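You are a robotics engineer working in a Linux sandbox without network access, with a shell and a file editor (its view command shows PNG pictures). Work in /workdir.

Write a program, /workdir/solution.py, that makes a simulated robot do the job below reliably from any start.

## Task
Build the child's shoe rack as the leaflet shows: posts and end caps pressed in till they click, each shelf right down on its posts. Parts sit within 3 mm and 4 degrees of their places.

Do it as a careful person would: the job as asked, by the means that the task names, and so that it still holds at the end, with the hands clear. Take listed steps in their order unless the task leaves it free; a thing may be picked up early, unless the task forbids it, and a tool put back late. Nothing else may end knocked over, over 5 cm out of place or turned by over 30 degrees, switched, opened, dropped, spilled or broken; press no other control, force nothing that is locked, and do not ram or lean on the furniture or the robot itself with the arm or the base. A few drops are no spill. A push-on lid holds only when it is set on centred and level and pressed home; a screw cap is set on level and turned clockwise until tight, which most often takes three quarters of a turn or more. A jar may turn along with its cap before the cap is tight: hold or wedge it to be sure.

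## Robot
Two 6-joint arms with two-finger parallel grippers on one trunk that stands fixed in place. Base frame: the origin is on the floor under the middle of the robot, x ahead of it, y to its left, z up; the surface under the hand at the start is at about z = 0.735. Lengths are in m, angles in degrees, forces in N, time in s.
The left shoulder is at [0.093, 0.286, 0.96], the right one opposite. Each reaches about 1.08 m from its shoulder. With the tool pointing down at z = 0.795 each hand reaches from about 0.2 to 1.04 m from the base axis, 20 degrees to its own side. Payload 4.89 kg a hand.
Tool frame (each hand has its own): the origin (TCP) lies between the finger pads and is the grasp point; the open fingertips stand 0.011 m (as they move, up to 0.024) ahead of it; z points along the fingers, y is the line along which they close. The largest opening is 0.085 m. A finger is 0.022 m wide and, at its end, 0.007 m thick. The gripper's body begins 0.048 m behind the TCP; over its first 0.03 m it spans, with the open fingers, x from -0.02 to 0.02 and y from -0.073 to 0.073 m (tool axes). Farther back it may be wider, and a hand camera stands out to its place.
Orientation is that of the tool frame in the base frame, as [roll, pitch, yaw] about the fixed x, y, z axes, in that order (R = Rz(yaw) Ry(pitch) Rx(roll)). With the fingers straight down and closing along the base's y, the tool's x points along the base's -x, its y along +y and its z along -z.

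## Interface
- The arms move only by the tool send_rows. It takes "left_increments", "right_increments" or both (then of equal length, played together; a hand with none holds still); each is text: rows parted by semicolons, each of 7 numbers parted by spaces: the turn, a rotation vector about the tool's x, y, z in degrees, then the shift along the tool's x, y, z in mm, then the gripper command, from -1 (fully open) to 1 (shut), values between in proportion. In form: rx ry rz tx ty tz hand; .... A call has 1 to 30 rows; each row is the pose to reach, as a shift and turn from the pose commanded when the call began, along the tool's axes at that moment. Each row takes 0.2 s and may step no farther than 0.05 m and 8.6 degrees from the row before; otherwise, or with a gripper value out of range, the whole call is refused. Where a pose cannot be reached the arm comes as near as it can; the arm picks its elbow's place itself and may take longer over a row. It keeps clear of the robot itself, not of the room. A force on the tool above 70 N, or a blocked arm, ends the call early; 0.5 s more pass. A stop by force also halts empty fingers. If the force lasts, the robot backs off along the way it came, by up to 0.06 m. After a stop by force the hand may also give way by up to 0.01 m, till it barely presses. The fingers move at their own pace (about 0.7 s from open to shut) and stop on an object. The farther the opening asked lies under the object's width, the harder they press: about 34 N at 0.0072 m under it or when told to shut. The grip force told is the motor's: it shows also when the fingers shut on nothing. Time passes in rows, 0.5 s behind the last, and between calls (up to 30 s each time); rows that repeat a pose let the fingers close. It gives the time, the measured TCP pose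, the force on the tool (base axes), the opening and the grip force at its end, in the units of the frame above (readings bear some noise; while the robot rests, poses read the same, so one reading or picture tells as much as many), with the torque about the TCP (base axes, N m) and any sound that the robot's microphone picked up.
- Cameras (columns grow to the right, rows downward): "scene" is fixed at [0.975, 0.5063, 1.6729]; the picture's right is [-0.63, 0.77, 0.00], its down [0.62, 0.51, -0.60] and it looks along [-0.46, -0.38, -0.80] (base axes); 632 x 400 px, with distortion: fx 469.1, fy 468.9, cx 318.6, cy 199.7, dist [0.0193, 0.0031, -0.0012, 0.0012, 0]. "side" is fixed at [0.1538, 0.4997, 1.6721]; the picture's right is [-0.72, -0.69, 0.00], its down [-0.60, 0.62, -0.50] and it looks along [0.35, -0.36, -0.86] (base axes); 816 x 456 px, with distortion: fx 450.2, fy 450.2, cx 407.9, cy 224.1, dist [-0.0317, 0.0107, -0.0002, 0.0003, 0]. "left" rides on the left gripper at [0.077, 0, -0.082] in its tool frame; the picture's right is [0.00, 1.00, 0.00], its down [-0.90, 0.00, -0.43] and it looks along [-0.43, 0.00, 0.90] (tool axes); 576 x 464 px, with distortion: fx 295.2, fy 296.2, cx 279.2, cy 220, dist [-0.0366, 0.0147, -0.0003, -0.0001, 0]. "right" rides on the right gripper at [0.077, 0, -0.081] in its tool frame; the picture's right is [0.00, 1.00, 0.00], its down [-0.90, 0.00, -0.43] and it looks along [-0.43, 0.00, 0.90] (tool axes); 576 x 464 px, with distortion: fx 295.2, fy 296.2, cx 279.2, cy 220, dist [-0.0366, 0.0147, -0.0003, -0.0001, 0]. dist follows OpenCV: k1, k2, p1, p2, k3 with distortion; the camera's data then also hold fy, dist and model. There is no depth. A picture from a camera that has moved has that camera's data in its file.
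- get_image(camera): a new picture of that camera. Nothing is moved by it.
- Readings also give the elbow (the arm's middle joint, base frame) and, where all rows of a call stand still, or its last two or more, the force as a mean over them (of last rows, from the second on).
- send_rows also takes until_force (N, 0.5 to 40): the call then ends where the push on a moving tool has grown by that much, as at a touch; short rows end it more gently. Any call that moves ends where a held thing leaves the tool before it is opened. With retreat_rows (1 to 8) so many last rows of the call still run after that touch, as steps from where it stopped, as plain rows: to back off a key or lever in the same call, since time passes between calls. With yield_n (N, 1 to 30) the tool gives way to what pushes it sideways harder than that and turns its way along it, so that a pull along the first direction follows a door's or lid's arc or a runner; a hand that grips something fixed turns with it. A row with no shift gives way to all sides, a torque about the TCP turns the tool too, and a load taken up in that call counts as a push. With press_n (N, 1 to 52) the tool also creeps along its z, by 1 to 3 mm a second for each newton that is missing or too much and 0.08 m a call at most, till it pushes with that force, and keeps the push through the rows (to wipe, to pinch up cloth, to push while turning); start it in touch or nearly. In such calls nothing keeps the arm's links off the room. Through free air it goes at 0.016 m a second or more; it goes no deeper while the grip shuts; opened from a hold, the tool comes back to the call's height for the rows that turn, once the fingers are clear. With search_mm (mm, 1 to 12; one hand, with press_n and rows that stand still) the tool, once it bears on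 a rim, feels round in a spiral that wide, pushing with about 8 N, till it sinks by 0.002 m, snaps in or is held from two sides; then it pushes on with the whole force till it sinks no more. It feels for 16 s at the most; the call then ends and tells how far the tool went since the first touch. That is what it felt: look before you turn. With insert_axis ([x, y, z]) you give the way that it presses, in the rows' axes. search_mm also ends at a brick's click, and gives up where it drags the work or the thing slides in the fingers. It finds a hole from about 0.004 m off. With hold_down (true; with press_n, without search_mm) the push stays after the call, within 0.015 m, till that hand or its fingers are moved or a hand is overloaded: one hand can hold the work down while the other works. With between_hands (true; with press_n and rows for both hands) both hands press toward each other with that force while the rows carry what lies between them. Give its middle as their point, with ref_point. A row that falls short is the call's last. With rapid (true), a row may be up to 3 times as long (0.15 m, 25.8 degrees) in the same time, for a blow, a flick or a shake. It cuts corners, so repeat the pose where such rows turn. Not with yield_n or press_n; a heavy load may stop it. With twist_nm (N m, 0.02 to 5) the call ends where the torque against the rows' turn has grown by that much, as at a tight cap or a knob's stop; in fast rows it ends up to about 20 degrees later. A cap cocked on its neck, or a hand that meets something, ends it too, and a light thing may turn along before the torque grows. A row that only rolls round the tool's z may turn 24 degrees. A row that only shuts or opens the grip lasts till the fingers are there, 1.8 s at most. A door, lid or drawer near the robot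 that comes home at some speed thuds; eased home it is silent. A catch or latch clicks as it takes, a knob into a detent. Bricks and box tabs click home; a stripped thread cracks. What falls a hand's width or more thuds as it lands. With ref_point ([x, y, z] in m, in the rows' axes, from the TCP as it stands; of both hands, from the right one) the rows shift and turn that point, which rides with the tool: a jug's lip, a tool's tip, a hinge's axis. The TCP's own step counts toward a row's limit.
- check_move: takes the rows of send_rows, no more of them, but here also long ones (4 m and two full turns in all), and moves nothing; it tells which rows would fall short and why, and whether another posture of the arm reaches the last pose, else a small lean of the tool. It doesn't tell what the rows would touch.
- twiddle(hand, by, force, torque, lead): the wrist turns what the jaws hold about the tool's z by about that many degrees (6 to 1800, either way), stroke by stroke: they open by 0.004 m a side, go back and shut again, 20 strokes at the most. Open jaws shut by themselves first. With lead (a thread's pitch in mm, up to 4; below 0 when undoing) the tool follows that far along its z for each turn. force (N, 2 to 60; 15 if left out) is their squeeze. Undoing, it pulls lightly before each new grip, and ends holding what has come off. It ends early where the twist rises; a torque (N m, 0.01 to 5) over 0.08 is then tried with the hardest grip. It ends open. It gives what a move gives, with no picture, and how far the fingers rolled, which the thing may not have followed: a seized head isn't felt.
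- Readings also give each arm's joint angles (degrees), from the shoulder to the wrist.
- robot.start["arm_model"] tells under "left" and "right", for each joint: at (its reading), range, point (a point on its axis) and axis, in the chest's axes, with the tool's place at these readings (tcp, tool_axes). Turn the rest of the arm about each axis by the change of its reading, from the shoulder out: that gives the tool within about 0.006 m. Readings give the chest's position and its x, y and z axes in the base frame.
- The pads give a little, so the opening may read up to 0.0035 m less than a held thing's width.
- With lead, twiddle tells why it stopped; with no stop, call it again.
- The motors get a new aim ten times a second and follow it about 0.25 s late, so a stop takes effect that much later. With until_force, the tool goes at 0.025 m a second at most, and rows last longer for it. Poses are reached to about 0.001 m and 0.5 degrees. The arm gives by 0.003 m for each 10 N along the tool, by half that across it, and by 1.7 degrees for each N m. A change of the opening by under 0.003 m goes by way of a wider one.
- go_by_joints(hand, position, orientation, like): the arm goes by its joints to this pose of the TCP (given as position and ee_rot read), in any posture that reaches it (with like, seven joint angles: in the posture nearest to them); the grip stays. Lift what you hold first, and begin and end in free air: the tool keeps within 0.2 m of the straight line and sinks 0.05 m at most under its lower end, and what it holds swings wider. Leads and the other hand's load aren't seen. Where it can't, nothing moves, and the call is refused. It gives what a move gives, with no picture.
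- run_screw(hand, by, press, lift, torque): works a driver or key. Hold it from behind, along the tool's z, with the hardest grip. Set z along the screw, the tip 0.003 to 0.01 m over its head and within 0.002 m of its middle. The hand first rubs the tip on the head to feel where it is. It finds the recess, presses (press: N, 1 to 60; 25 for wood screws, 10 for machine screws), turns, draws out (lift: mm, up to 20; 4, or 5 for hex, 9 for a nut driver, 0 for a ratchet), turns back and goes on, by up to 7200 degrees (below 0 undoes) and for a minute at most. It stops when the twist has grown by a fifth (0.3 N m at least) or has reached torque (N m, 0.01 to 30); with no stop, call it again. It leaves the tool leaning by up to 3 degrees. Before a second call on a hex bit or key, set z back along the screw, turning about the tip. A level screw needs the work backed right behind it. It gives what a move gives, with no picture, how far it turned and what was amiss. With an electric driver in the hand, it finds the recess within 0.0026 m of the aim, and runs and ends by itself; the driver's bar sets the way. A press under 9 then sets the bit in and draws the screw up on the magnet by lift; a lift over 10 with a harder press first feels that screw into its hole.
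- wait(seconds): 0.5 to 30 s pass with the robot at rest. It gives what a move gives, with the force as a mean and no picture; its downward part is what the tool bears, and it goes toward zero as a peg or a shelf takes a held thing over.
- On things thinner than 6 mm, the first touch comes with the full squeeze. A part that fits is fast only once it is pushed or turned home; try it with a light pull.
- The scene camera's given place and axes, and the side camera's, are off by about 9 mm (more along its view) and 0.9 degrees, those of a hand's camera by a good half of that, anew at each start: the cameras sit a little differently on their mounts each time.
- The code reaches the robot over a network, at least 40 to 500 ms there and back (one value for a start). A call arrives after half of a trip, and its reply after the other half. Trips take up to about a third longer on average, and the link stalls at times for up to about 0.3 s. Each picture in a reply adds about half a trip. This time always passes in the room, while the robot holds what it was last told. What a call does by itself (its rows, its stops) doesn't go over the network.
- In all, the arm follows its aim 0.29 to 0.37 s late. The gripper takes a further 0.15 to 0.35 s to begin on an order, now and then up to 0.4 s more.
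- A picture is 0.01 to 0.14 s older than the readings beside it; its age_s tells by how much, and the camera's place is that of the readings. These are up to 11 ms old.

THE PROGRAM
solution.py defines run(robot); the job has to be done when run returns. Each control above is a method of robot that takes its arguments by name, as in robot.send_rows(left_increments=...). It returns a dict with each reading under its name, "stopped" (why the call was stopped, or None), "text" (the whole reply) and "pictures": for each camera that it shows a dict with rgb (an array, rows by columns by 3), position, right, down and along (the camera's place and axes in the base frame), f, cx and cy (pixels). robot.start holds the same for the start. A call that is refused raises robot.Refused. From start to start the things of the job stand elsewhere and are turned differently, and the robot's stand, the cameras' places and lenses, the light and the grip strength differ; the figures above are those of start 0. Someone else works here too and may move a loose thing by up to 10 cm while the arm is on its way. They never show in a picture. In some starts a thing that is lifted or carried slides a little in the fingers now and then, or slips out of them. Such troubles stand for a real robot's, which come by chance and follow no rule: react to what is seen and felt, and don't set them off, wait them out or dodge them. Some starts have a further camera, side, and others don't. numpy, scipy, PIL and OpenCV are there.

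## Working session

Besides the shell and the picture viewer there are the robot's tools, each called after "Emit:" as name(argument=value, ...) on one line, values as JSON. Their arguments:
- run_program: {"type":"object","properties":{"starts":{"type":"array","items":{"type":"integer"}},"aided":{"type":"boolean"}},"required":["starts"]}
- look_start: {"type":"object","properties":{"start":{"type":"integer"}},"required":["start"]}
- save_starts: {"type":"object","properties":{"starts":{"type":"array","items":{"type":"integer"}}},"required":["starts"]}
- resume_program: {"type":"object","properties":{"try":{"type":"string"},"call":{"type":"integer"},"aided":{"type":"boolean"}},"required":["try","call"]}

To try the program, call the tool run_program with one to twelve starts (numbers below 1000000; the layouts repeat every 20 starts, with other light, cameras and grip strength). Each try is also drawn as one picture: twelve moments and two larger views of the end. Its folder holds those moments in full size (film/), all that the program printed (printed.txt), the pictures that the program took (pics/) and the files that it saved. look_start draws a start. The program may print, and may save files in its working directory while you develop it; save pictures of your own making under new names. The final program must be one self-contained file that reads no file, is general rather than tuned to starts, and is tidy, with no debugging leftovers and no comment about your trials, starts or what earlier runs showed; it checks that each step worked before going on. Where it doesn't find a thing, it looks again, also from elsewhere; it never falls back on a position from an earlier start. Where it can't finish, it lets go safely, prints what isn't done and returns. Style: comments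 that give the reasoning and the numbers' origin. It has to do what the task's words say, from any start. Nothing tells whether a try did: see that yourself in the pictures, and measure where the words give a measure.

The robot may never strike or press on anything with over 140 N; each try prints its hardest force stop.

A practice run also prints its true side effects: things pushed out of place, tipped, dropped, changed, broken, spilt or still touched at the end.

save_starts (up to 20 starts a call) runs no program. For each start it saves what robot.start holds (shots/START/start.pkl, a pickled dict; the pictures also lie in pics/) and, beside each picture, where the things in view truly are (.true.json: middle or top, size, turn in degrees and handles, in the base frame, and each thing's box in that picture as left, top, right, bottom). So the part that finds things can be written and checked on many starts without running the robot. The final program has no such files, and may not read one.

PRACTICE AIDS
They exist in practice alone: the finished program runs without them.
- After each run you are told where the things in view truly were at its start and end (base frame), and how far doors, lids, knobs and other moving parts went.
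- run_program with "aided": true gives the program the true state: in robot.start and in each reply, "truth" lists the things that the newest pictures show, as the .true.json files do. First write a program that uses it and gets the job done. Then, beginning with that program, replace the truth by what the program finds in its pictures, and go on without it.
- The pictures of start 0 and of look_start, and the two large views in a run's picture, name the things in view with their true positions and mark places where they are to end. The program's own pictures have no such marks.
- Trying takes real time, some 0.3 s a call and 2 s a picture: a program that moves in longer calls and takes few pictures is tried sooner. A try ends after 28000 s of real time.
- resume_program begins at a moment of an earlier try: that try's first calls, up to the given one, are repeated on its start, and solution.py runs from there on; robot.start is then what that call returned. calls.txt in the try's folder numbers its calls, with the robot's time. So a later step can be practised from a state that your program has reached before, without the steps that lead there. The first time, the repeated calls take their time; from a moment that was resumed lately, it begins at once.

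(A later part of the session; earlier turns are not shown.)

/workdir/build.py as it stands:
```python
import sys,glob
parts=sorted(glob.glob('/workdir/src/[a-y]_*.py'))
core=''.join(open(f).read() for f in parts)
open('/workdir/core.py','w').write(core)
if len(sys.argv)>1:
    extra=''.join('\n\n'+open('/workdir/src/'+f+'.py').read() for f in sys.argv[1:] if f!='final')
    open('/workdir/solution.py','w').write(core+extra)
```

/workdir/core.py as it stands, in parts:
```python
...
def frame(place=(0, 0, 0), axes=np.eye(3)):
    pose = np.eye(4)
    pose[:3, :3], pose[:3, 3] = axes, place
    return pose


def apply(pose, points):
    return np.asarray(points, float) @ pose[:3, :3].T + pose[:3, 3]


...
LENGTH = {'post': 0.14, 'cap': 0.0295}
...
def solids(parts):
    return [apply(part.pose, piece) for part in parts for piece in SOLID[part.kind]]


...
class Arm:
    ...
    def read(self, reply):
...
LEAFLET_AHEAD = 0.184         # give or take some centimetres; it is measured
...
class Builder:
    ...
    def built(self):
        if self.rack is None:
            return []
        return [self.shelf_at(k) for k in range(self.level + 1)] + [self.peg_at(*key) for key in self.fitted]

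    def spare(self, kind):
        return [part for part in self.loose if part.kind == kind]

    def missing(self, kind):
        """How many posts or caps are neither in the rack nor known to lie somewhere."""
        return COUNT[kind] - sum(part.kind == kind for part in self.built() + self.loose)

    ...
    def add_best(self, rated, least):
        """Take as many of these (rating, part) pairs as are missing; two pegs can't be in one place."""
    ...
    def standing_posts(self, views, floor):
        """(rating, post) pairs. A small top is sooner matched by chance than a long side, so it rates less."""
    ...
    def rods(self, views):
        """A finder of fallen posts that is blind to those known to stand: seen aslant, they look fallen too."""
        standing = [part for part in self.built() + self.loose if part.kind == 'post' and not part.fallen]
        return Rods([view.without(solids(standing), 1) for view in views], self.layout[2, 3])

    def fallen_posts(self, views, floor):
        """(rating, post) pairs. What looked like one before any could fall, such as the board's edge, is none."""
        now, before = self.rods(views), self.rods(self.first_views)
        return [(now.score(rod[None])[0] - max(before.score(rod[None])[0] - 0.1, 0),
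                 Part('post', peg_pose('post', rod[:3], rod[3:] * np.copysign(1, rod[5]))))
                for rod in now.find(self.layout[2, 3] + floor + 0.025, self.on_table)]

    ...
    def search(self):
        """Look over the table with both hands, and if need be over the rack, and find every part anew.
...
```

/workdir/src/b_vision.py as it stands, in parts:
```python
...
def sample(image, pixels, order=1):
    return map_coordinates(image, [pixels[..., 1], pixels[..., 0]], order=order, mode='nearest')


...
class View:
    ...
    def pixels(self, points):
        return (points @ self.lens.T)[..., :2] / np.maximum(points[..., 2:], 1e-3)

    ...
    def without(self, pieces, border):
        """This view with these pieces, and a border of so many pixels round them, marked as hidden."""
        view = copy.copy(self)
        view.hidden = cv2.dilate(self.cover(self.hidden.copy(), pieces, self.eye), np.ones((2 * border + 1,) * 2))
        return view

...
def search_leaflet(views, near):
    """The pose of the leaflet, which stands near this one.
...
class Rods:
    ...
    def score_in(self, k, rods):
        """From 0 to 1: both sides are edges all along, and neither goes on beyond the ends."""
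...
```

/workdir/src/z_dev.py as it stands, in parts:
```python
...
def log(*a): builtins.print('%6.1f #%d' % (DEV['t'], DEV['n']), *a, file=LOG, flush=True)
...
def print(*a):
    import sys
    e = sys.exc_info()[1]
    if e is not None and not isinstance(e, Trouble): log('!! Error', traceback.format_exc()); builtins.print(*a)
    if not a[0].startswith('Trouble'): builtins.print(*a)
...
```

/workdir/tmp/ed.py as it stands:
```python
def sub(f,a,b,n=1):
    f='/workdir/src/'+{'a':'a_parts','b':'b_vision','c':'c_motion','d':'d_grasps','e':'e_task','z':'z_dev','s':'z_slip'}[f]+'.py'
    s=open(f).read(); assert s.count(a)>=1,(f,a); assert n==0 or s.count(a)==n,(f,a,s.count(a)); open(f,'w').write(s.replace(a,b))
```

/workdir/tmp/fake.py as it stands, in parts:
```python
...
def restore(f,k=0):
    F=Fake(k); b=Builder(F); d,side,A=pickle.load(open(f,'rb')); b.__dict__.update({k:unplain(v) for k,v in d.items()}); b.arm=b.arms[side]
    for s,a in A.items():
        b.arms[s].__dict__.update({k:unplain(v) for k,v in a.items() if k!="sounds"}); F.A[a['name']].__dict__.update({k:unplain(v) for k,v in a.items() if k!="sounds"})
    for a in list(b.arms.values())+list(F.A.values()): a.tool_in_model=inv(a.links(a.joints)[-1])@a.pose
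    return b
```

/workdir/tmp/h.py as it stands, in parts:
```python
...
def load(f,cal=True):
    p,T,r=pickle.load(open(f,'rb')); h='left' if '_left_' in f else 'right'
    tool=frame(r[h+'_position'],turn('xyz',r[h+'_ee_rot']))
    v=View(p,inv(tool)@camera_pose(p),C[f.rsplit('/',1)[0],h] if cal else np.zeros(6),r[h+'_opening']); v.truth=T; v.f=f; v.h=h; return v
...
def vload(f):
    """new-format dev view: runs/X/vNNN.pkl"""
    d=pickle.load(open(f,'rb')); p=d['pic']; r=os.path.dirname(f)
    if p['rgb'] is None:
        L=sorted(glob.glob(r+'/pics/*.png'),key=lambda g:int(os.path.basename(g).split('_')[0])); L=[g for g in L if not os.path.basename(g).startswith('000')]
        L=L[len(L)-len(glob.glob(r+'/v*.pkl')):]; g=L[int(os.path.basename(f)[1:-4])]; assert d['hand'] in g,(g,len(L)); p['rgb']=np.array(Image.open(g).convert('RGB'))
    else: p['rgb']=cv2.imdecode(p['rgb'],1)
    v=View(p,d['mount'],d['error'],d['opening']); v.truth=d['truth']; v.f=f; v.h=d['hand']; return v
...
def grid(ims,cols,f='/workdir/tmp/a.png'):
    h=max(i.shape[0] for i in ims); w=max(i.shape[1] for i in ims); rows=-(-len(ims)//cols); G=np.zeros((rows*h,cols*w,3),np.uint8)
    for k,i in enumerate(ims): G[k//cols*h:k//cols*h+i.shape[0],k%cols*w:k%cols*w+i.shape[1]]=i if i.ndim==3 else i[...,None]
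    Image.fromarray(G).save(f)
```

```bash
cd /workdir && cat src/z_dev.py src/z_slip.py && cat tmp/h.py tmp/fake.py tmp/lg.sh tmp/r
```

```text
# ---- development hooks (not part of the final program)
import pickle, time, traceback, builtins
LOG = open('log.txt', 'w'); DEV = dict(t=0, n=0, pic=-1, truth=None, arm=None)
np.set_printoptions(linewidth=220, suppress=True, precision=1)
def log(*a): builtins.print('%6.1f #%d' % (DEV['t'], DEV['n']), *a, file=LOG, flush=True)
class Spy:
    def __init__(s, r): s.r = r; s.start = r.start; s.Refused = r.Refused
    def __getattr__(s, name):
        def f(**kw):
            r = getattr(s.r, name)(**kw); DEV['n'] += 1; DEV['t'] = r.get('time_s', DEV['t'])
            if r.get('truth'): DEV['truth'] = r['truth']
            if name == 'check_move': log('   check', r['text'][:300])
            elif r.get('stopped') or r.get('heard'):
                h = 'left' if 'left_increments' in kw else 'right'
                log('   ', h[0], (np.array(r.get(h + '_position', [0])) * 1e3), r.get(h + '_force'), r.get(h + '_opening'), kw.get('until_force'), (r.get('stopped') or '')[:14 if 'until_force' in kw else 160], r.get('heard') or '')
            if name == 'get_image':
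                a = DEV['b'].arms[1 if kw['camera'] == 'left' else -1]; DEV['pic'] += 1; p = dict(r['pictures'][kw['camera']])
                p['rgb'] = cv2.imencode('.webp', p['rgb'], [cv2.IMWRITE_WEBP_QUALITY, 101])[1] if False else None
                pickle.dump(dict(pic=p, mount=a.mount, error=a.camera_error, opening=a.opening, truth=r.get('truth'), n=DEV['n'], hand=a.name), open('v%03d.pkl' % DEV['pic'], 'wb'))
            return r
        return f
def versus(part):
    if not DEV['truth'] or part is None: return ''
    L = [t for t in DEV['truth'] if {'post': 'steel'}.get(part.name, part.name) in t['name']]
    if not L: return ''
    t = min(L, key=lambda t: norm(part.middle - t['centre'])); return 'vs truth %s tilt %d' % ((part.middle - t['centre']) * 1e3, t['tilt'])
def say(p): return '%s %s yaw %.1f tilt %.1f %s' % (p.name, p.middle * 1e3, heading(p.pose), tilt(p.pose), versus(p))
_fit = fit
def fit(*a, **k):
    r = _fit(*a, **k); DEV['share'] = r[1]; return r
_track = track
def track(s, spread, reaches):
    r = _track(s, spread, reaches)
    if len(spread) > 6: log('cal', r[0][:3] * 1e3, np.degrees(r[0][3:6]) * 10, 'z %.1f' % (r[0][6] * 1e3), [(round(h / v, 2)) for h, v in r[1][::2].tolist() if v >= 150])
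    return r
def wrap(cls, name, before=None, after=None):
    if not hasattr(cls, name): return
    f = getattr(cls, name)
    def g(self, *a, **k):
        s = before(self, *a) if before else None; t = time.process_time()
        try: r = f(self, *a, **k)
        except Trouble as e:
            if not hasattr(e, 'told'): e.told = 1; log('!! %s: %s (pic %d, share %.2f)' % (name, e, DEV['pic'], DEV.get('share', 0))); DEV.setdefault('notes', []).append('%d:%s' % (DEV['n'], e))
            raise
        if after: after(self, s, r, *a)
        return r
    setattr(cls, name, g)
def save(b, tag):
    log('==', tag, 'level', b.level, len(b.fitted))
    pickle.dump(dump(b), open('s%03d.pkl' % DEV['n'], 'wb'))
def plain(v):
    if isinstance(v, Part): return ('PART', v.name, v.pose)
    return [plain(x) for x in v] if isinstance(v, list) else v
def unplain(v):
    if isinstance(v, tuple) and len(v) and isinstance(v[0], str) and v[0] == 'PART': return Part(v[1], v[2])
    return [unplain(x) for x in v] if isinstance(v, list) else v
def dump(b): return ({k: plain(v) for k, v in b.__dict__.items() if k not in ('robot', 'arms', 'arm', 'first_views', 'sounds', 'search', 'stand_clear')}, b.arm.side, {s: {k: plain(v) for k, v in a.__dict__.items() if k not in ('robot', 'sounds')} for s, a in b.arms.items()})
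_init = Builder.__init__
def init(self, robot): DEV['b'] = self; _init(self, robot)
Builder.__init__ = init
for n in ('fit_peg', 'fit_shelf', 'set_out', 'search', 'turn_over'): wrap(Builder, n, lambda b, *a, n=n: save(b, n))
wrap(Builder, 'search', lambda b: time.process_time(), lambda b, s, r, *a: log('  found p%d cpu %.0f missing' % (DEV['pic'], time.process_time() - s), b.missing('post'), b.missing('cap'), *['\n      ' + say(p) for p in b.loose if p.fallen or (b.blocks and p.kind == 'post' and not b.in_block(p)) or p.middle[2] > .85]))
wrap(Builder, 'locate', after=lambda b, s, r, v, p: log('  locate p%d %.2f' % (DEV['pic'], DEV['share']), say(p)))
wrap(Builder, 'locate_rack', lambda b, v: b.rack, lambda b, s, r, v: log('  rack p%d %.2f d' % (DEV['pic'], DEV['share']), (b.rack - s)[:3, 3] * 1e3, say(b.shelf_at(b.level))))
wrap(Builder, 'inspect', lambda b, *a: b.arm.grip, lambda b, s, r, *a: log('  held p%d %.2f d' % (DEV['pic'], DEV['share']), (b.arm.grip - s)[:3, 3] * 1e3, say(b.arm.load), 'SLID' * int(abs(b.arm.grip - s)[2, 3] > .002)))
wrap(Builder, 'plan_grasp', lambda *a: time.process_time(), lambda b, s, r, p, *a: log('  grasp', b.arm.name, r is not None and '%s slant %d at %s way %s w %d' % (Rotation.from_matrix((p.pose @ r[0])[:3, :3] @ np.diag([-1., 1, -1])).as_euler('xyz', degrees=True), round(180 - tilt(r[0])), r[0][:3, 3] * 1e3, (len(r[1]), r[1][-1] * 1e3), r[2] * 1e3), 'cpu %.1f' % (time.process_time() - s)))
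wrap(Builder, 'take_stock', after=lambda b, s, r: log('  leaflet', (inv(b.layout) @ b.leaflet)[:2, 3] * 1e3, round(heading(b.leaflet), 1)))
wrap(Builder, 'study', after=lambda b, s, r, p: log('  study p%d' % DEV['pic'], say(p)))
wrap(Builder, 'put_down', lambda b: b.arm.load, lambda b, s, r: log('  put down', say(s)))
wrap(Builder, 'push', after=lambda b, s, r, *a: log('  push short %.1f' % (r * 1e3), 'snap' * b.clicked(), 'MISS' * int(r > DEPTH / 3)))
wrap(Builder, 'press', after=lambda b, s, r, *a: log('  PRESS short %.1f' % (r * 1e3), 'snap' * b.clicked()))
wrap(Arm, 'settle', lambda a, *r: DEV['n'], lambda a, s, r, goal, pts=((0, 0, 0),), *x: log('  settle', DEV['n'] - s, 'miss %.1f' % (norm((apply(goal, pts) - apply(a.pose, pts))[:, :2], axis=1).max() * 1e3)))
wrap(Builder, 'roll_aside', lambda b, p: p.middle, lambda b, s, r, p: log('  ROLL', (p.middle - s) * 1e3, b.arm.name, say(p)))
for n in ('pick', 'insert', 'travel', 'calibrate', 'find_shelves', 'step', 'take_stock'): wrap(Builder, n)
wrap(Arm, 'read')
def print(*a):
    import sys
    e = sys.exc_info()[1]
    if e is not None and not isinstance(e, Trouble): log('!! Error', traceback.format_exc()); builtins.print(*a)
    if not a[0].startswith('Trouble'): builtins.print(*a)
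_run = run
def run(robot):
    t = time.process_time()
    try: _run(Spy(robot))
    except Exception: log(traceback.format_exc()); builtins.print(traceback.format_exc()[-100:])
    log('end cpu %.0f' % (time.process_time() - t)); builtins.print(*[n[:44] for n in DEV.get('notes', [])[:12]], sep='; ')
# forced slips for practice
_move = Arm.move; _pick = Builder.pick
SL = dict(left=None, rng=None, count={})
CHANCE = dict(post=.3, cap=.45, shelf=.4); MOST = dict(post=2, cap=2, shelf=1)
def pick(self, part, seat, side):
    SL['left'] = None
    if not _pick(self, part, seat, side): return False
    if SL['rng'] is None: SL['rng'] = np.random.default_rng(int(self.rack[0, 3] * 1e7))
    key = part.name; r = SL['rng']
    if seat is not None and r.random() < CHANCE[part.kind] and SL['count'].get(key, 0) < MOST[part.kind]:
        d = seat[:3, 3] - (self.arm.pose @ self.arm.grip)[:3, 3]; SL['count'][key] = SL['count'].get(key, 0) + 1
        SL['left'] = r.uniform(0.1, 1) * (norm(d[:2]) + abs(d[2] + .044) + .03)
    return True
Builder.pick = pick
def move(self, *goals, stride=0.04, **guard):
    if self.load and SL['left'] is not None:
        poses = [p for a, b in zip((self.pose, *goals), goals) for p in between(a, b, .005)]
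        way = np.cumsum(norm(np.diff([self.pose[:3, 3]] + [p[:3, 3] for p in poses], axis=0), axis=1))
        if way[-1] > SL['left'] or guard:
            if not guard:
                k = np.searchsorted(way, SL['left']); done = [g for g in goals if any(np.allclose(g, p) for p in poses[:k])]
                _move(self, *done, poses[k], stride=stride)
            SL['left'] = None; part = self.load; self.load = None; self.width = self.opening + .008; _move(self, self.pose); self.width = 0; _move(self, self.pose)
            log('FORCED', part.name, apply(inv(DEV['b'].layout), (self.pose @ self.grip)[:3, 3]) * 1e3); DEV.setdefault('notes', []).append('%d:F-%s' % (DEV['n'], part.name))
            self.load = part if self.opening > .012 else None
            e = Trouble('forced'); e.told = 1; raise e
        SL['left'] -= way[-1]
    return _move(self, *goals, stride=stride, **guard)
Arm.move = move
import sys,time,pickle,glob; sys.path[:0]=['/workdir','/workdir/tmp']
from core import *; from mont import mont
np.set_printoptions(linewidth=200,suppress=True,precision=2)
C=pickle.load(open('/workdir/tmp/cals.pkl','rb'))
def load(f,cal=True):
    p,T,r=pickle.load(open(f,'rb')); h='left' if '_left_' in f else 'right'
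    tool=frame(r[h+'_position'],turn('xyz',r[h+'_ee_rot']))
    v=View(p,inv(tool)@camera_pose(p),C[f.rsplit('/',1)[0],h] if cal else np.zeros(6),r[h+'_opening']); v.truth=T; v.f=f; v.h=h; return v
def tpose(t): return frame(t['centre'],turn('z',(t['yaw']+180)%180-90))
import os,json
from PIL import Image
def vload(f):
    """new-format dev view: runs/X/vNNN.pkl"""
    d=pickle.load(open(f,'rb')); p=d['pic']; r=os.path.dirname(f)
    if p['rgb'] is None:
        L=sorted(glob.glob(r+'/pics/*.png'),key=lambda g:int(os.path.basename(g).split('_')[0])); L=[g for g in L if not os.path.basename(g).startswith('000')]
        L=L[len(L)-len(glob.glob(r+'/v*.pkl')):]; g=L[int(os.path.basename(f)[1:-4])]; assert d['hand'] in g,(g,len(L)); p['rgb']=np.array(Image.open(g).convert('RGB'))
    else: p['rgb']=cv2.imdecode(p['rgb'],1)
    v=View(p,d['mount'],d['error'],d['opening']); v.truth=d['truth']; v.f=f; v.h=d['hand']; return v
def draw(v,parts=(),col=(0,255,0),s=1):
    im=cv2.resize(np.clip(v.rgb,0,255).astype(np.uint8),None,fx=s,fy=s,interpolation=cv2.INTER_CUBIC)
    for p in parts:
        pts,_=outline(v,SOLID[p.kind],v.eye@p.pose,3)
        for u,w in v.pixels(apply(v.eye@p.pose,pts)):
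            x,y=int((u+.5)*s),int((w+.5)*s)
            if 0<=y<im.shape[0] and 0<=x<im.shape[1]: im[y,x]=col
    return im
def grid(ims,cols,f='/workdir/tmp/a.png'):
    h=max(i.shape[0] for i in ims); w=max(i.shape[1] for i in ims); rows=-(-len(ims)//cols); G=np.zeros((rows*h,cols*w,3),np.uint8)
    for k,i in enumerate(ims): G[k//cols*h:k//cols*h+i.shape[0],k%cols*w:k%cols*w+i.shape[1]]=i if i.ndim==3 else i[...,None]
    Image.fromarray(G).save(f)
from h import *
class Fake:
    class Refused(Exception): pass
    def __init__(s,k):
        s.start=pickle.load(open(f'/workdir/shots/{k}/start.pkl','rb')); s.r=dict(s.start); s.A={h:Arm(s,h,[]) for h in('left','right')}
    def send_rows(s,**kw):
        h='left' if 'left_increments' in kw else 'right'; a=s.A[h]; T0=a.pose
        for row in kw[h+'_increments'].split(';'):
            v=np.array(row.split(),float); a.pose=T0@twist([*v[3:6]/1e3,*np.radians(v[:3])]); q=a.solve(a.pose,a.joints)
            if q is None: print('unreachable',a.pose[:3,3])
            else: a.joints=q
        s.r.update({h+'_position':a.pose[:3,3],h+'_ee_rot':Rotation.from_matrix(a.pose[:3,:3]).as_euler('xyz',degrees=True),h+'_joint angles':a.joints,h+'_opening':(1-v[6])/2*.085,'stopped':None}); return s.r
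def why(b,pose,w=.03):
    R=b.room(); a=b.arm; q=a.solve(pose,a.joints); print(pose[:3,3],'q',q)
    if q is not None: print(np.array([R.gap(x[None,:3],x[3]) for x in a.body_balls(pose,q)]))
def unplain(v):
    if isinstance(v, tuple) and len(v) and isinstance(v[0], str) and v[0] == 'PART': return Part(v[1], v[2])
    return [unplain(x) for x in v] if isinstance(v, list) else v
def restore(f,k=0):
    F=Fake(k); b=Builder(F); d,side,A=pickle.load(open(f,'rb')); b.__dict__.update({k:unplain(v) for k,v in d.items()}); b.arm=b.arms[side]
    for s,a in A.items():
        b.arms[s].__dict__.update({k:unplain(v) for k,v in a.items() if k!="sounds"}); F.A[a['name']].__dict__.update({k:unplain(v) for k,v in a.items() if k!="sounds"})
    for a in list(b.arms.values())+list(F.A.values()): a.tool_in_model=inv(a.links(a.joints)[-1])@a.pose
    return b
#!/bin/bash
# short digest of a log
grep -E "FORCED|!!|found|study|put down|PRESS|ROLL|MISS|== set_out|== turn|^      |Error|end cpu|grasp.*False" "$@" | cut -c1-135
#!/bin/bash
cd /workdir; python3 -c "
import sys; sys.path.insert(0,'/workdir/tmp'); sys.argv=sys.argv[1:]; exec(open(sys.argv[0]).read())" "$@"
```

```bash
cd /workdir && python3 build.py z_dev && python3 -c "import solution"
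```

```text
(no output)
```

Emit:
run_program(starts=[88])

```text
start 88: the program ran to its end; ended at 542 s after 302 calls; force stops 0; side effects: none; picture: runs/044_start88/film.png
truly, at the start (base frame, m): blue rack shelf middle [0.501, 0.036, 0.761], turned -90.0 degrees; yellow rack shelf middle [0.396, 0.339, 0.761], turned -90.0 degrees; red rack shelf middle [0.396, -0.267, 0.761], turned -90.0 degrees; steel post middle [0.573, 0.399, 0.817], turned -90.0 degrees; steel post middle [0.574, 0.347, 0.817], turned -90.0 degrees; steel post middle [0.574, 0.295, 0.817], turned -90.0 degrees; steel post middle [0.574, 0.243, 0.817], turned -90.0 degrees; steel post middle [0.574, -0.171, 0.817], turned -90.0 degrees; steel post middle [0.574, -0.223, 0.817], turned -90.0 degrees; steel post middle [0.574, -0.275, 0.817], turned -90.0 degrees; steel post middle [0.574, -0.327, 0.817], turned -90.0 degrees; end cap middle [0.326, 0.126, 0.758], turned -90.0 degrees; end cap middle [0.326, 0.066, 0.758], turned -90.0 degrees; end cap middle [0.326, 0.006, 0.758], turned -90.0 degrees; end cap middle [0.302, -0.078, 0.758], turned 73.0 degrees; post block middle [0.574, 0.321, 0.754], turned -90.0 degrees
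truly, at the end (base frame, m): blue rack shelf middle [0.501, 0.036, 0.761], turned -90.0 degrees; yellow rack shelf middle [0.502, 0.036, 0.905], turned -90.0 degrees; red rack shelf middle [0.502, 0.036, 1.049], turned -90.0 degrees; steel post middle [0.406, 0.157, 0.977], turned -90.0 degrees; steel post middle [0.598, 0.156, 0.977], turned -90.0 degrees; steel post middle [0.406, 0.157, 0.833], turned -90.0 degrees; steel post middle [0.598, 0.157, 0.833], turned -90.0 degrees; steel post middle [0.597, -0.085, 0.833], turned -90.0 degrees; steel post middle [0.405, -0.085, 0.833], turned -90.0 degrees; steel post middle [0.597, -0.086, 0.977], turned -90.0 degrees; steel post middle [0.405, -0.085, 0.977], turned -90.0 degrees; end cap middle [0.599, 0.156, 1.067], turned -92.0 degrees; end cap middle [0.407, 0.157, 1.067], turned -87.0 degrees; end cap middle [0.406, -0.085, 1.067], turned -88.0 degrees; end cap middle [0.598, -0.086, 1.067], turned 73.0 degrees
The shoe rack is built.
```

```bash
cd /workdir && grep -E "leaflet|!!|found|end cpu" runs/044_start88/log.txt | cut -c1-150; echo; tmp/lg.sh runs/043_start73/log.txt | head -70
```

```text
  64.7 #42   found p18 cpu 6 missing 0 0
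  64.7 #42   leaflet [141.2  35.8] -1.8
 542.3 #302 end cpu 33

  64.4 #42   found p18 cpu 7 missing 0 0
 240.3 #144 FORCED post [ 70.1 311.4 128.6]
 288.0 #171   found p56 cpu 13 missing 0 0 
      post [1000.8  491.2  888.7] yaw -133.6 tilt 82.9 vs truth [142.8 -61.8 143.7] tilt 90
 288.0 #171 == set_out level 1 4
 294.6 #172 !! study: there are not two places to look from (pic 56, share 0.19)
 339.5 #198   found p68 cpu 12 missing 0 0 
      post [788.4 435.  841.2] yaw -60.0 tilt 68.4 vs truth [ -69.6 -118.    96.2] tilt 90
 339.5 #198 == set_out level 1 4
 362.8 #207 !! study: no post lies where one seemed to (pic 72, share 0.19)
 412.0 #234   found p84 cpu 13 missing 0 0 
      post [777.7 428.8 850.7] yaw 170.3 tilt 70.6 vs truth [152.7  73.8  33.7] tilt 0
 443.8 #250 == set_out level 1 5
 469.1 #259 !! study: no post lies where one seemed to (pic 92, share 0.81)
 517.4 #285   found p104 cpu 13 missing 0 0 
      post [764.9 384.9 884.6] yaw -63.3 tilt 68.7 vs truth [139.9  29.9  67.6] tilt 0
 517.4 #285 == set_out level 1 5
 536.0 #294 !! study: no post lies where one seemed to (pic 108, share 0.20)
 585.8 #321   found p120 cpu 12 missing 0 0 
      post [784.8 426.3 847.8] yaw -64.5 tilt 67.4 vs truth [159.8  71.3  30.8] tilt 0
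 585.8 #321 == set_out level 1 5
 613.6 #330 !! study: no post lies where one seemed to (pic 124, share 0.17)
 663.2 #357   found p136 cpu 12 missing 0 0 
      post [783.4 422.  850.9] yaw -66.1 tilt 67.1 vs truth [158.4  67.   33.9] tilt 0
 695.7 #373 == set_out level 1 6
 718.3 #382 !! study: no post lies where one seemed to (pic 144, share 0.86)
 766.2 #408   found p156 cpu 13 missing 0 0 
      post [785.6 427.1 846.6] yaw -62.2 tilt 68.1 vs truth [ -72.4 -125.9  101.6] tilt 90
 766.2 #408 == set_out level 1 6
 794.9 #417 !! study: no post lies where one seemed to (pic 160, share 0.15)
 846.0 #444   found p172 cpu 13 missing 0 0 
      post [765.9 395.4 877.3] yaw -65.9 tilt 68.2 vs truth [140.9  40.4  60.3] tilt 0
 846.0 #444 == set_out level 1 6
 865.4 #453 !! study: no post lies where one seemed to (pic 176, share 0.27)
 917.3 #480   found p188 cpu 14 missing 0 0 
      post [ 652.2 -202.1  861.5] yaw 98.7 tilt 61.6 vs truth [  4.2 -72.1  28.5] tilt 0
 945.0 #492 FORCED post [ 92.  248.4 197.1]
 997.9 #520   found p202 cpu 14 missing 0 0 
      post [645.1 240.4 834. ] yaw 0.0 tilt 0.0 vs truth [ 0.1  0.4 -1. ] tilt 0 
      cap [377.2  80.3 772.7] yaw 180.0 tilt 180.0 vs truth [ 0.2 -1.7 14.7] tilt 0 
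      post [783.5 421.  852.4] yaw -63.9 tilt 66.7 vs truth [ -74.5 -132.   107.4] tilt 90
1031.5 #536 == set_out level 1 7
1044.2 #540 !! study: no post lies where one seemed to (pic 208, share 0.91)
1093.4 #566   found p220 cpu 13 missing 0 0 
      post [786.8 430.1 845.6] yaw -66.7 tilt 65.6 vs truth [ -71.2 -122.9  100.6] tilt 90
1093.4 #566 == set_out level 1 7
1123.1 #575 !! study: no post lies where one seemed to (pic 224, share 0.15)
1175.9 #602   found p236 cpu 13 missing 0 0 
      post [ 653.5 -203.8  858.9] yaw 99.3 tilt 60.2 vs truth [  5.5 -73.8  25.9] tilt 0
1175.9 #602 == set_out level 1 7
1193.1 #610   study p240 post [ 659.2 -214.6  804.5] yaw 108.8 tilt 50.3 vs truth [ 11.2 -84.6 -28.5] tilt 0
1209.3 #616 !! pick: the fingers closed to 0.000 on the post (pic 240, share 0.22)
1267.4 #644   found p252 cpu 14 missing 0 0 
      post [668.  -54.5 893.9] yaw 101.8 tilt 43.6 vs truth [20.  75.5 60.9] tilt 0
1267.4 #644 == set_out level 1 7
1289.3 #653   study p256 post [652.9 -36.5 929.9] yaw 103.6 tilt 64.9 vs truth [  5.9  93.5 -47.1] tilt 0
1302.3 #658 !! pick: the fingers closed to 0.000 on the post (pic 256, share 0.30)
1357.1 #686   found p268 cpu 13 missing 0 0 
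      post [666.3 -56.3 895.5] yaw 111.9 tilt 36.9 vs truth [18.3 73.7 62.5] tilt 0
1357.1 #686 == set_out level 1 7
1379.1 #695   study p272 post [666.7 -49.7 905. ] yaw 103.3 tilt 65.0 vs truth [18.7 80.3 72. ] tilt 0
1392.6 #700 !! pick: the fingers closed to 0.000 on the post (pic 272, share 0.32)
1447.8 #728   found p284 cpu 14 missing 0 0 
      post [663.6 -43.4 907.8] yaw 99.7 tilt 48.7 vs truth [ 15.6  85.6 -69.2] tilt 0
1447.8 #728 == set_out level 1 7
1468.3 #737 !! study: no post lies where one seemed to (pic 288, share 0.22)
1521.0 #764   found p300 cpu 13 missing 0 0 
      post [ 627.8 -193.5  856.4] yaw 114.8 tilt 49.2 vs truth [-20.2 -63.5  23.4] tilt 0
1521.0 #764 == set_out level 1 7
1540.6 #773   study p304 post [ 653.8 -213.6  802.4] yaw 111.1 tilt 52.3 vs truth [  5.8 -83.6 -30.6] tilt 0
```

```bash
cd /workdir && cat tmp/t27.py tmp/reg.py tmp/t65.py; cat > tmp/t70.py <<'E'
from fake import *
r='runs/043_start73'
ims=[]
for k in range(41,57):
    v=vload(f'{r}/v{k:03d}.pkl'); im=np.clip(v.rgb,0,255).astype(np.uint8).copy()
    u,w=v.pixels(apply(v.eye,[.858,.553,.745])); cv2.circle(im,(int(u),int(w)),40,(0,255,0),1); cv2.putText(im,str(k),(10,30),0,1,(255,0,0),2)
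    ims.append(cv2.resize(im,None,fx=.7,fy=.7,interpolation=cv2.INTER_AREA))
grid(ims,4)
E
tmp/r tmp/t70.py
```

```text
# crops round a point: RUN k0 k1 x y z [half]
from h import *
run='runs/'+sys.argv[1]; P=np.array(sys.argv[4:7],float); ims=[]; H=int(sys.argv[7]) if len(sys.argv)>7 else 30
for k in range(int(sys.argv[2]),int(sys.argv[3])):
    v=vload(f'{run}/v{k:03d}.pkl'); u,w=v.pixels(apply(v.eye,P)).astype(int)
    if not(0<u<576 and 0<w<464): continue
    im=cv2.copyMakeBorder(np.clip(v.rgb,0,255).astype(np.uint8),400,400,400,400,0)
    c=cv2.resize(im[w+400-H:w+400+H,u+400-H:u+400+H],(180,180),interpolation=cv2.INTER_CUBIC); cv2.putText(c,str(k),(2,12),0,.4,(0,255,0)); ims.append(c)
grid(ims,7)
# replay the detection of the first search after each drop (and the first one); prints misses / false finds
from fake import *
import re
runs=sys.argv[1:]
def views(run,ks): return [vload('runs/%s/v%03d.pkl'%(run,k)) for k in ks]
for run in runs:
    L=open('runs/%s/log.txt'%run).read().split('\n'); N={k:pickle.load(open('runs/%s/v%03d.pkl'%(run,k),'rb')) for k in range(len(glob.glob('runs/%s/v*.pkl'%run)))}
    k1=int(re.search(r'found p(\d+)','\n'.join(L))[1]); first=views(run,[k for k in range(1,k1+1) if N[k]['error'].any()]); todo=[]; drop=False
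    for l in L:
        if 'FORCED' in l or 'left the fingers' in l: drop=True
        if '== search' in l and drop: todo.append(int(re.search(r'#(\d+)',l)[1])); drop=False
    leaflet=None
    for n in [int(re.search(r'#(\d+) +found','\n'.join(L))[1])]+todo:
        b=restore('runs/%s/s%03d.pkl'%(run,n)); b.mistakes=[]; b.first_views=first; t=time.time()
        if leaflet is None: leaflet=search_leaflet(first,b.layout@frame((LEAFLET_AHEAD,0,0))); V=first; b.first_views=[]
        else: V=views(run,[k for k in N if N[k]['n']>n][:8])
        b.leaflet=leaflet; b.loose=b.spare('shelf')
        try:
            for s in b.loose: b.find_loose_shelf(V,s)
        except Trouble as e: print(e)
        b.find_pegs(V,0,0); T=[]
        for v in V:
            T+=[t_ for t_ in v.truth or [] if ('steel' in t_['name'] or 'cap' in t_['name']) and all(norm(np.subtract(t_['centre'],u['centre']))>.008 for u in T)]
        out=[]
        for p in b.loose:
            if p.kind=='shelf': continue
            u=min([u for u in T if ('cap' in u['name'])==(p.kind=='cap')],key=lambda u:norm(p.middle-u['centre'])); e=norm(p.middle-u['centre'])*1e3
            if e>4 or p.fallen or 12<u['tilt']<168: out.append('%s e%d t%d/%d'%(p.kind,e,tilt(p.pose),u['tilt']))
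        for u in T:
            if min(norm(p.middle-u['centre']) for p in b.loose+b.built())>.02: out.append('MISSED %s %s t%d'%(u['name'],(apply(inv(b.layout),u['centre'])*1e3).round(),u['tilt']))
        print(run,n,'L%d'%b.level,b.missing('post'),b.missing('cap'),'%ds'%(time.time()-t),out,flush=True)
from fake import *
import re
TR=pickle.load(open('tmp/leaf.pkl','rb'))
for f in sorted(sum([glob.glob('runs/%s*/log.txt'%a) for a in sys.argv[1:]],[])):
    txt=open(f).read(); m=re.search(r'#(\d+)   leaflet \[(.*)\] (\S+)',txt)
    if not m: continue
    r=os.path.dirname(f); T=TR.get(int(r.split('start')[1])%20)
    k1=int(re.findall(r'found p(\d+)',txt[:m.start()])[-1])
    S=[s for s in sorted(glob.glob(r+'/s*.pkl'),key=lambda s:int(os.path.basename(s)[1:-4])) if int(os.path.basename(s)[1:-4])>=int(m[1])]
    if not S or not os.path.exists(r+'/pics'): continue
    b=restore(S[0]); V=[]
    for k in range(k1,0,-1):
        v=vload(r+'/v%03d.pkl'%k)
        if pickle.load(open(v.f,'rb'))['error'].any(): V.append(v)
    t=time.time(); L=search_leaflet([v.without(solids(b.built()+b.loose+b.blocks),8) for v in V],b.layout@frame((LEAFLET_AHEAD,0,0))); t=time.time()-t
    print(r[5:],len(V),'%.1fs'%t,((inv(b.layout)@L)[:2,3]*1e3).round(),round(heading(L),1),'old',m[2],m[3], T and ('| err',(apply(inv(L),T['centre'])*1e3-(95,0,0)).round()[:2].tolist(),'%.1f'%((T['yaw']-heading(L)+45)%90-45)))
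```

View /workdir/tmp/a.png

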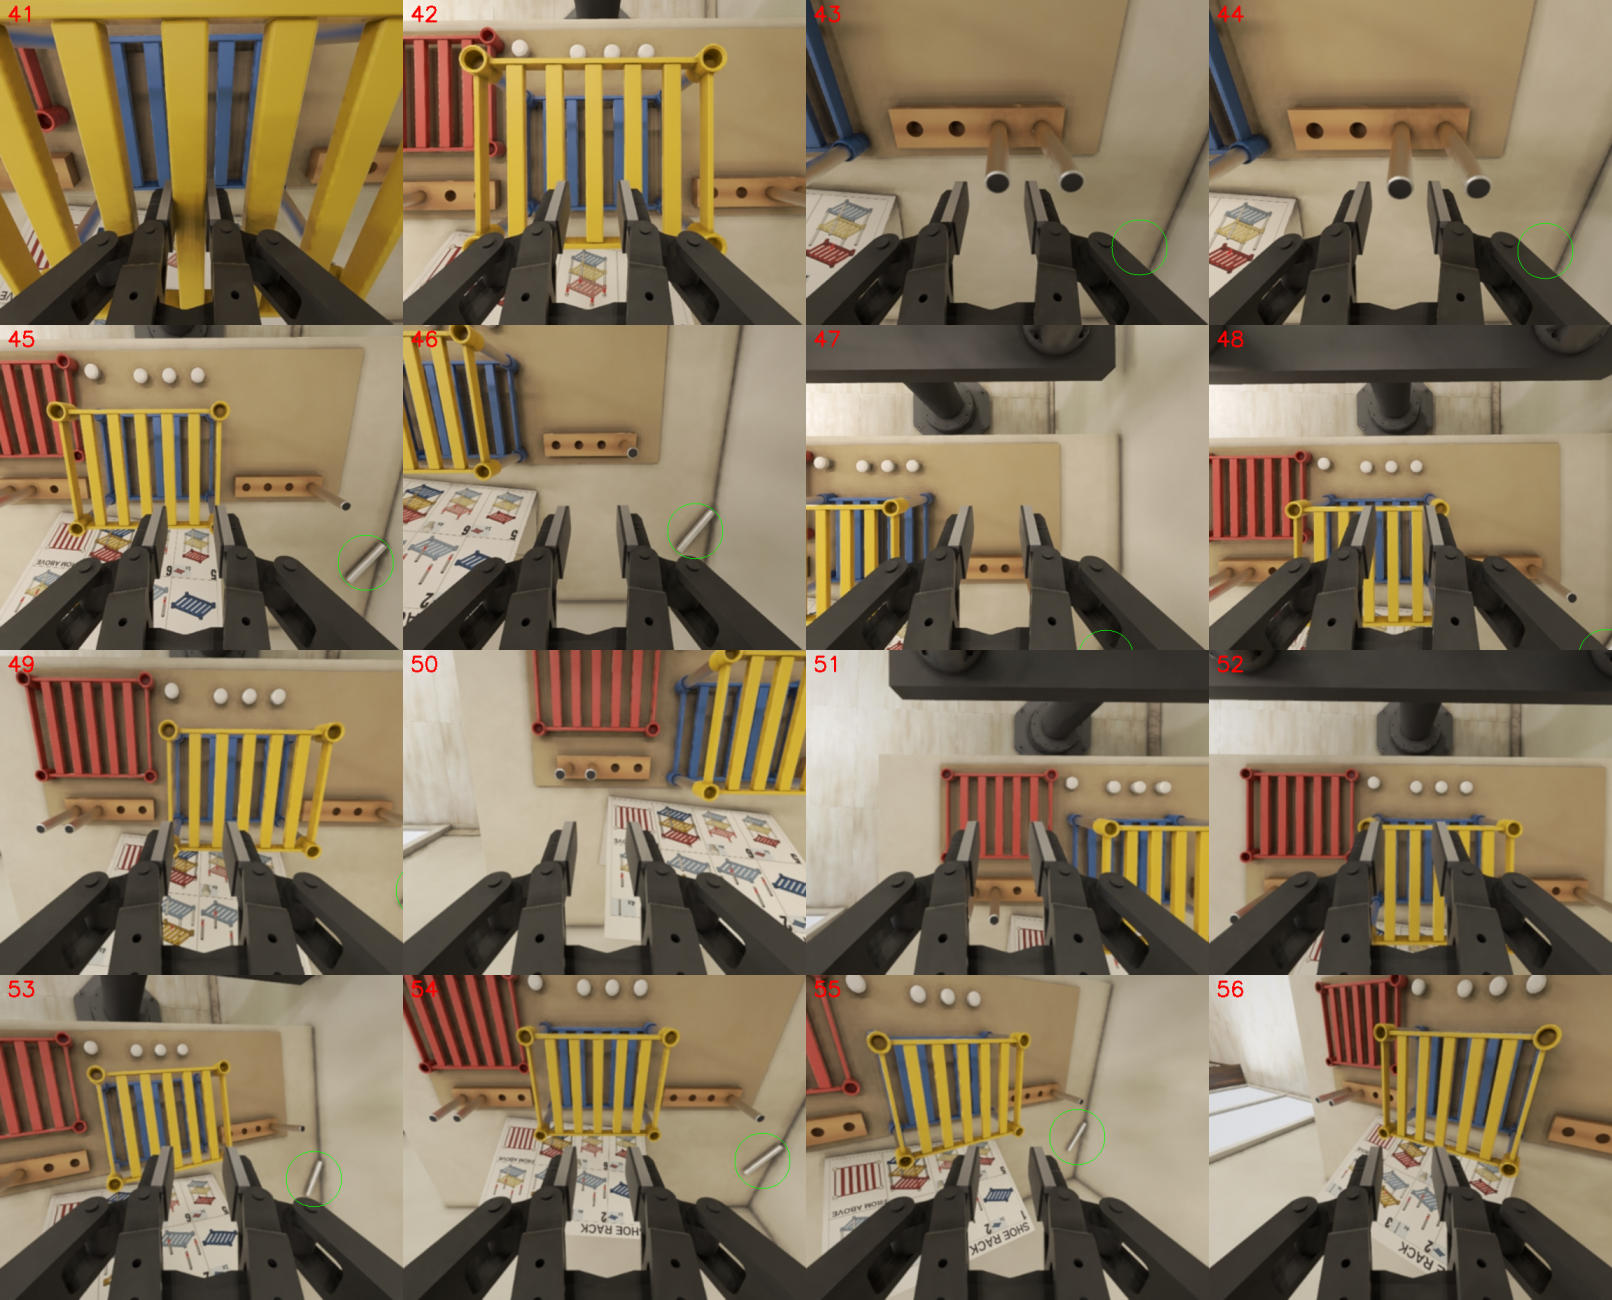

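```bash
cd /workdir && du -sh runs; df -h . | tail -1; for d in runs/*; do if [ -d $d/pics ] && [ -f $d/log.txt ] && grep -qE "FORCED post|post has left" $d/log.txt && grep -q leaflet $d/log.txt; then echo -n "$(basename $d) "; fi; done; echo; for d in runs/*; do if [ -d $d/pics ] && [ -f $d/log.txt ] && grep -qE "FORCED cap|cap has left" $d/log.txt && grep -q leaflet $d/log.txt; then echo -n "$(basename $d) "; fi; done; cat tmp/ed.py
```

```text
5.9G	runs
/dev/vda        252G  7.4G   74G  10% /
022_start14 026_start10 026_start12 026_start18 026_start19 026_start2 026_start4 036_start35 043_start66 043_start68 043_start69 043_start71 043_start73 
022_start14 026_start18 026_start2 027_start27 030_start22 030_start24 030_start25 030_start26 030_start28 030_start32 043_start67 043_start68 043_start69 043_start71 def sub(f,a,b,n=1):
    f='/workdir/src/'+{'a':'a_parts','b':'b_vision','c':'c_motion','d':'d_grasps','e':'e_task','z':'z_dev','s':'z_slip'}[f]+'.py'
    s=open(f).read(); assert s.count(a)>=1,(f,a); assert n==0 or s.count(a)==n,(f,a,s.count(a)); open(f,'w').write(s.replace(a,b))
```

```bash
cd /workdir && sed -i 's/leaflet=search_leaflet(first,/leaflet=search_leaflet([v.without(solids(b.built()+b.loose+b.blocks),8) for v in first],/' tmp/reg.py && (tmp/r tmp/reg.py 022_start14 026_start10 026_start12 026_start18 026_start19 026_start2 > tmp/reg_a0.txt 2>&1 & tmp/r tmp/reg.py 036_start35 043_start66 043_start67 043_start68 043_start69 043_start71 043_start73 > tmp/reg_b0.txt 2>&1; wait); cat tmp/reg_a0.txt tmp/reg_b0.txt | cut -c1-200
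```

```text
022_start14 42 L0 0 0 5s []
022_start14 105 L0 0 0 10s ['post e3 t67/113']
022_start14 238 L1 0 0 4s []
022_start14 305 L1 0 0 2s []
022_start14 358 L2 0 1 5s ['MISSED end cap [-120.   30.   23.] t180']
022_start14 436 L2 0 1 5s ['MISSED end cap [-120.   30.   23.] t180']
026_start10 42 L0 0 0 5s ['cap e7 t0/0']
026_start10 54 L0 0 0 8s []
026_start10 86 L0 0 0 9s ['post e2 t76/103']
026_start12 42 L0 0 0 5s []
026_start12 91 L0 0 0 8s ['post e0 t54/53']
026_start12 175 L0 0 0 8s []
026_start12 256 L1 0 0 4s []
026_start12 347 L1 0 0 8s []
026_start18 42 L0 0 0 4s []
026_start18 90 L0 0 0 9s []
026_start18 161 L0 0 0 9s []
026_start18 204 L0 0 0 4s []
026_start18 294 L1 0 0 4s []
026_start18 360 L1 0 0 8s []
026_start18 430 L2 0 1 6s ['MISSED end cap [-326.  -53. -718.] t137']
026_start18 606 L2 0 1 5s ['MISSED end cap [-326.  -53. -718.] t137']
026_start19 42 L0 0 0 5s []
026_start19 54 L0 0 0 20s ['post e6 t0/0']
026_start19 102 L0 0 0 9s []
026_start2 54 L0 0 0 5s []
026_start2 66 L0 0 0 4s []
026_start2 96 L0 0 0 9s ['post e2 t85/90']
026_start2 251 L0 0 0 9s []
026_start2 408 L2 0 0 2s []
026_start2 437 L2 0 0 2s ['cap e0 t72/74']
036_start35 42 L0 0 0 5s []
036_start35 162 L0 0 0 8s ['post e5 t0/0', 'post e129 t0/90', 'MISSED steel post [277. 224.  10.] t90']
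036_start35 295 L0 0 0 9s []
036_start35 449 L1 0 0 7s []
036_start35 498 L1 0 0 2s []
043_start66 42 L0 0 0 4s []
043_start66 120 L0 0 0 8s []
043_start66 234 L1 0 0 9s []
043_start66 277 L1 0 0 3s []
043_start67 42 L0 0 0 10s []
043_start67 127 L0 0 1 12s ['MISSED end cap [-191.  106.   22.] t0']
043_start67 323 L2 0 0 2s []
043_start67 373 L2 0 0 2s []
043_start68 54 L0 0 0 10s []
043_start68 82 L0 0 0 3s ['cap e14 t180/0']
043_start68 120 L0 0 0 4s ['cap e14 t180/0']
043_start68 204 L0 0 0 9s []
043_start68 388 L2 0 0 2s []
043_start68 465 L2 0 0 2s []
043_start69 54 L0 0 0 12s []
043_start69 82 L0 0 0 17s ['post e0 t89/89']
043_start69 208 L0 0 0 17s ['post e2 t89/90']
043_start69 377 L1 0 1 12s ['MISSED end cap [-175.  -30.   23.] t0']
043_start69 541 L2 0 0 2s []
043_start69 573 L2 0 1 5s ['MISSED end cap [ 52. 154.  23.] t180']
043_start71 42 L0 0 0 5s ['cap e14 t180/0']
043_start71 102 L0 0 0 9s ['post e5 t0/0', 'post e1 t70/109', 'cap e16 t180/0']
043_start71 195 L0 0 0 10s ['post e0 t88/89']
043_start71 287 L0 0 0 9s []
043_start71 493 L1 0 0 9s []
043_start71 659 L2 0 1 5s ['MISSED end cap [-175.  -30.   23.] t0']
043_start71 725 L2 0 0 2s []
043_start73 42 L0 0 0 4s []
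043_start73 146 L1 0 0 9s ['post e1 t89/90']
043_start73 495 L1 1 0 8s ['cap e14 t180/0', 'MISSED steel post [306. 561.  10.] t90']
```

```bash
cd /workdir && cat > tmp/e1.py <<'E'
from ed import sub
sub('b','''        """The mean of the better views, since in others something may be in the way. None is under the table."""
        scores = np.sort(np.nan_to_num([self.score_in(k, rods) for k in range(len(self.views))]), 0)
        lowest = rods[:, 2] - abs(rods[:, 5]) * LENGTH['post'] / 2
        return scores[-np.clip(len(scores) // 2, 2, 4):].mean(0) - 30 * np.maximum(self.floor + 0.007 - lowest, 0)
''','''        """The mean of the better views, since in others something may be in the way. None is under the table."""
        scores = -np.sort(-np.nan_to_num([self.score_in(k, rods) for k in range(len(self.views))]), 0)
        witnesses = sum(1 - sample(view.hidden, view.pixels(apply(view.eye, rods[:, :3])), 0) for view in self.views)
        count = witnesses.clip(2, np.clip(len(scores) // 2, 2, 4))   # a place by the wall is in few views
        lowest = rods[:, 2] - abs(rods[:, 5]) * LENGTH['post'] / 2
        return (scores.cumsum(0)[count - 1, np.arange(len(rods))] / count
                - 30 * np.maximum(self.floor + 0.007 - lowest, 0))
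''')
E
tmp/r tmp/e1.py && python3 build.py && cat > tmp/t71.py <<'E'
# ratings of fallen post candidates after each post drop: true vs best ghost
from fake import *
import re
def views(run,ks): return [vload('runs/%s/v%03d.pkl'%(run,k)) for k in ks]
for run in sys.argv[1:]:
    L=open('runs/%s/log.txt'%run).read().split('\n'); N={k:pickle.load(open('runs/%s/v%03d.pkl'%(run,k),'rb')) for k in range(len(glob.glob('runs/%s/v*.pkl'%run)))}
    k1=int(re.search(r'found p(\d+)','\n'.join(L))[1]); first=views(run,[k for k in range(1,k1+1) if N[k]['error'].any()]); todo=[]; drop=False
    for l in L:
        if 'FORCED post' in l or 'post has left' in l: drop=True
        if '== search' in l and drop: todo.append(int(re.search(r'#(\d+)',l)[1])); drop=False
    b=restore('runs/%s/s%03d.pkl'%(run,int(re.search(r'#(\d+) +found','\n'.join(L))[1])))
    leaflet=search_leaflet([v.without(solids(b.built()+b.loose+b.blocks),8) for v in first],b.layout@frame((LEAFLET_AHEAD,0,0)))
    for n in todo:
        b=restore('runs/%s/s%03d.pkl'%(run,n)); b.mistakes=[]; b.first_views=first; V=views(run,[k for k in N if N[k]['n']>n][:8]); b.leaflet=leaflet; b.loose=b.spare('shelf')
        b.add_best(b.standing_posts(V,0),.65)
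        T=[t for v in V for t in v.truth or [] if 'steel' in t['name'] and 12<t['tilt']<168]
        R=sorted(b.fallen_posts(V,0),key=lambda r:-r[0]); e=[min([norm(p.middle-t['centre']) for t in T]+[9]) for _,p in R]
        tr=[(round(r,2),int(x*1e3)) for (r,p),x in zip(R,e) if x<.03][:1]; gh=[(round(r,2),(apply(inv(b.layout),p.middle)*1e3).round().tolist()) for (r,p),x in zip(R,e) if x>=.03][:2]
        print(run,n,'missing',b.missing('post'),'true',T and (apply(inv(b.layout),T[-1]['centre'])*1e3).round().tolist(),*map(lambda t:'%.2f e%d'%t,tr),'| ghosts',*['%.2f %s'%g for g in gh],flush=True)
E
(tmp/r tmp/t71.py 022_start14 026_start10 026_start12 026_start18 026_start19 026_start2 > tmp/o1.txt 2>&1 & tmp/r tmp/t71.py 036_start35 043_start66 043_start68 043_start69 043_start71 043_start73 > tmp/o2.txt 2>&1; wait); cat tmp/o1.txt tmp/o2.txt | cut -c1-200
```

```text
022_start14 105 missing 1 true [-24.0, 244.0, 44.0] 0.76 e3 | ghosts 0.46 [-84.0, 242.0, 30.0] 0.38 [108.0, 237.0, 26.0]
022_start14 238 missing 0 true [] | ghosts 0.43 [108.0, 312.0, 26.0] 0.42 [111.0, 312.0, 25.0]
026_start10 54 missing 1 true [] | ghosts 0.22 [175.0, 219.0, 17.0] 0.22 [173.0, 36.0, 61.0]
026_start10 86 missing 1 true [25.0, -104.0, 33.0] 0.84 e2 | ghosts 0.32 [-14.0, -129.0, 42.0] 0.30 [319.0, -107.0, 36.0]
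026_start12 91 missing 1 true [177.0, 100.0, 48.0] 0.57 e0 | ghosts 0.32 [112.0, 235.0, 26.0] 0.25 [108.0, 224.0, 31.0]
026_start12 256 missing 0 true [] | ghosts 0.40 [110.0, 333.0, 27.0] 0.40 [117.0, 323.0, 13.0]
026_start18 90 missing 1 true [] | ghosts 0.29 [499.0, 445.0, 22.0] 0.28 [491.0, 437.0, 34.0]
026_start18 294 missing 0 true [] | ghosts 0.41 [183.0, -149.0, 33.0] 0.36 [-4.0, -127.0, 37.0]
026_start19 54 missing 1 true [] | ghosts 0.20 [-216.0, 270.0, 44.0] 0.19 [364.0, -323.0, 44.0]
026_start19 102 missing 0 true [] | ghosts 0.26 [226.0, 234.0, 39.0] 0.20 [-95.0, -454.0, 25.0]
026_start2 66 missing 0 true [] | ghosts 0.20 [495.0, -342.0, 58.0] 0.18 [111.0, 40.0, 20.0]
026_start2 96 missing 1 true [134.0, -209.0, 10.0] 0.70 e7 | ghosts 0.47 [105.0, -190.0, 66.0] 0.43 [-83.0, -413.0, 73.0]
036_start35 162 missing 1 true [277.0, 224.0, 10.0] 0.34 e28 | ghosts 0.41 [107.0, 238.0, 32.0] 0.41 [107.0, 239.0, 33.0]
043_start66 234 missing 1 true [] | ghosts 0.39 [113.0, 312.0, 22.0] 0.35 [110.0, 312.0, 27.0]
043_start66 277 missing 0 true [] | ghosts 0.47 [-1.0, -131.0, 40.0] 0.47 [0.0, -131.0, 40.0]
043_start68 82 missing 0 true [] | ghosts 0.27 [274.0, -241.0, 38.0] 0.25 [308.0, -612.0, 48.0]
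043_start68 120 missing 0 true [] | ghosts 0.36 [131.0, 199.0, 27.0] 0.35 [130.0, 189.0, 28.0]
043_start69 82 missing 1 true [-41.0, -236.0, 48.0] 0.89 e0 | ghosts 0.34 [140.0, -143.0, 92.0] 0.25 [156.0, -156.0, 31.0]
043_start69 208 missing 1 true [16.0, -147.0, 18.0] 0.80 e2 | ghosts 0.42 [158.0, -148.0, 38.0] 0.35 [-41.0, -148.0, 35.0]
043_start71 102 missing 1 true [122.0, 257.0, 31.0] 0.60 e1 | ghosts 0.26 [-126.0, 458.0, 22.0] 0.24 [-126.0, 457.0, 24.0]
043_start71 195 missing 1 true [-18.0, 79.0, 48.0] 0.82 e0 | ghosts 0.21 [-133.0, 457.0, 21.0] 0.21 [-130.0, 457.0, 21.0]
043_start73 146 missing 1 true [306.0, 561.0, 10.0] 0.85 e0 | ghosts 0.31 [113.0, 291.0, 22.0] 0.29 [118.0, 288.0, 11.0]
043_start73 495 missing 1 true [306.0, 561.0, 10.0] 0.64 e4 | ghosts 0.36 [155.0, -175.0, 44.0] 0.34 [138.0, -125.0, 36.0]
```

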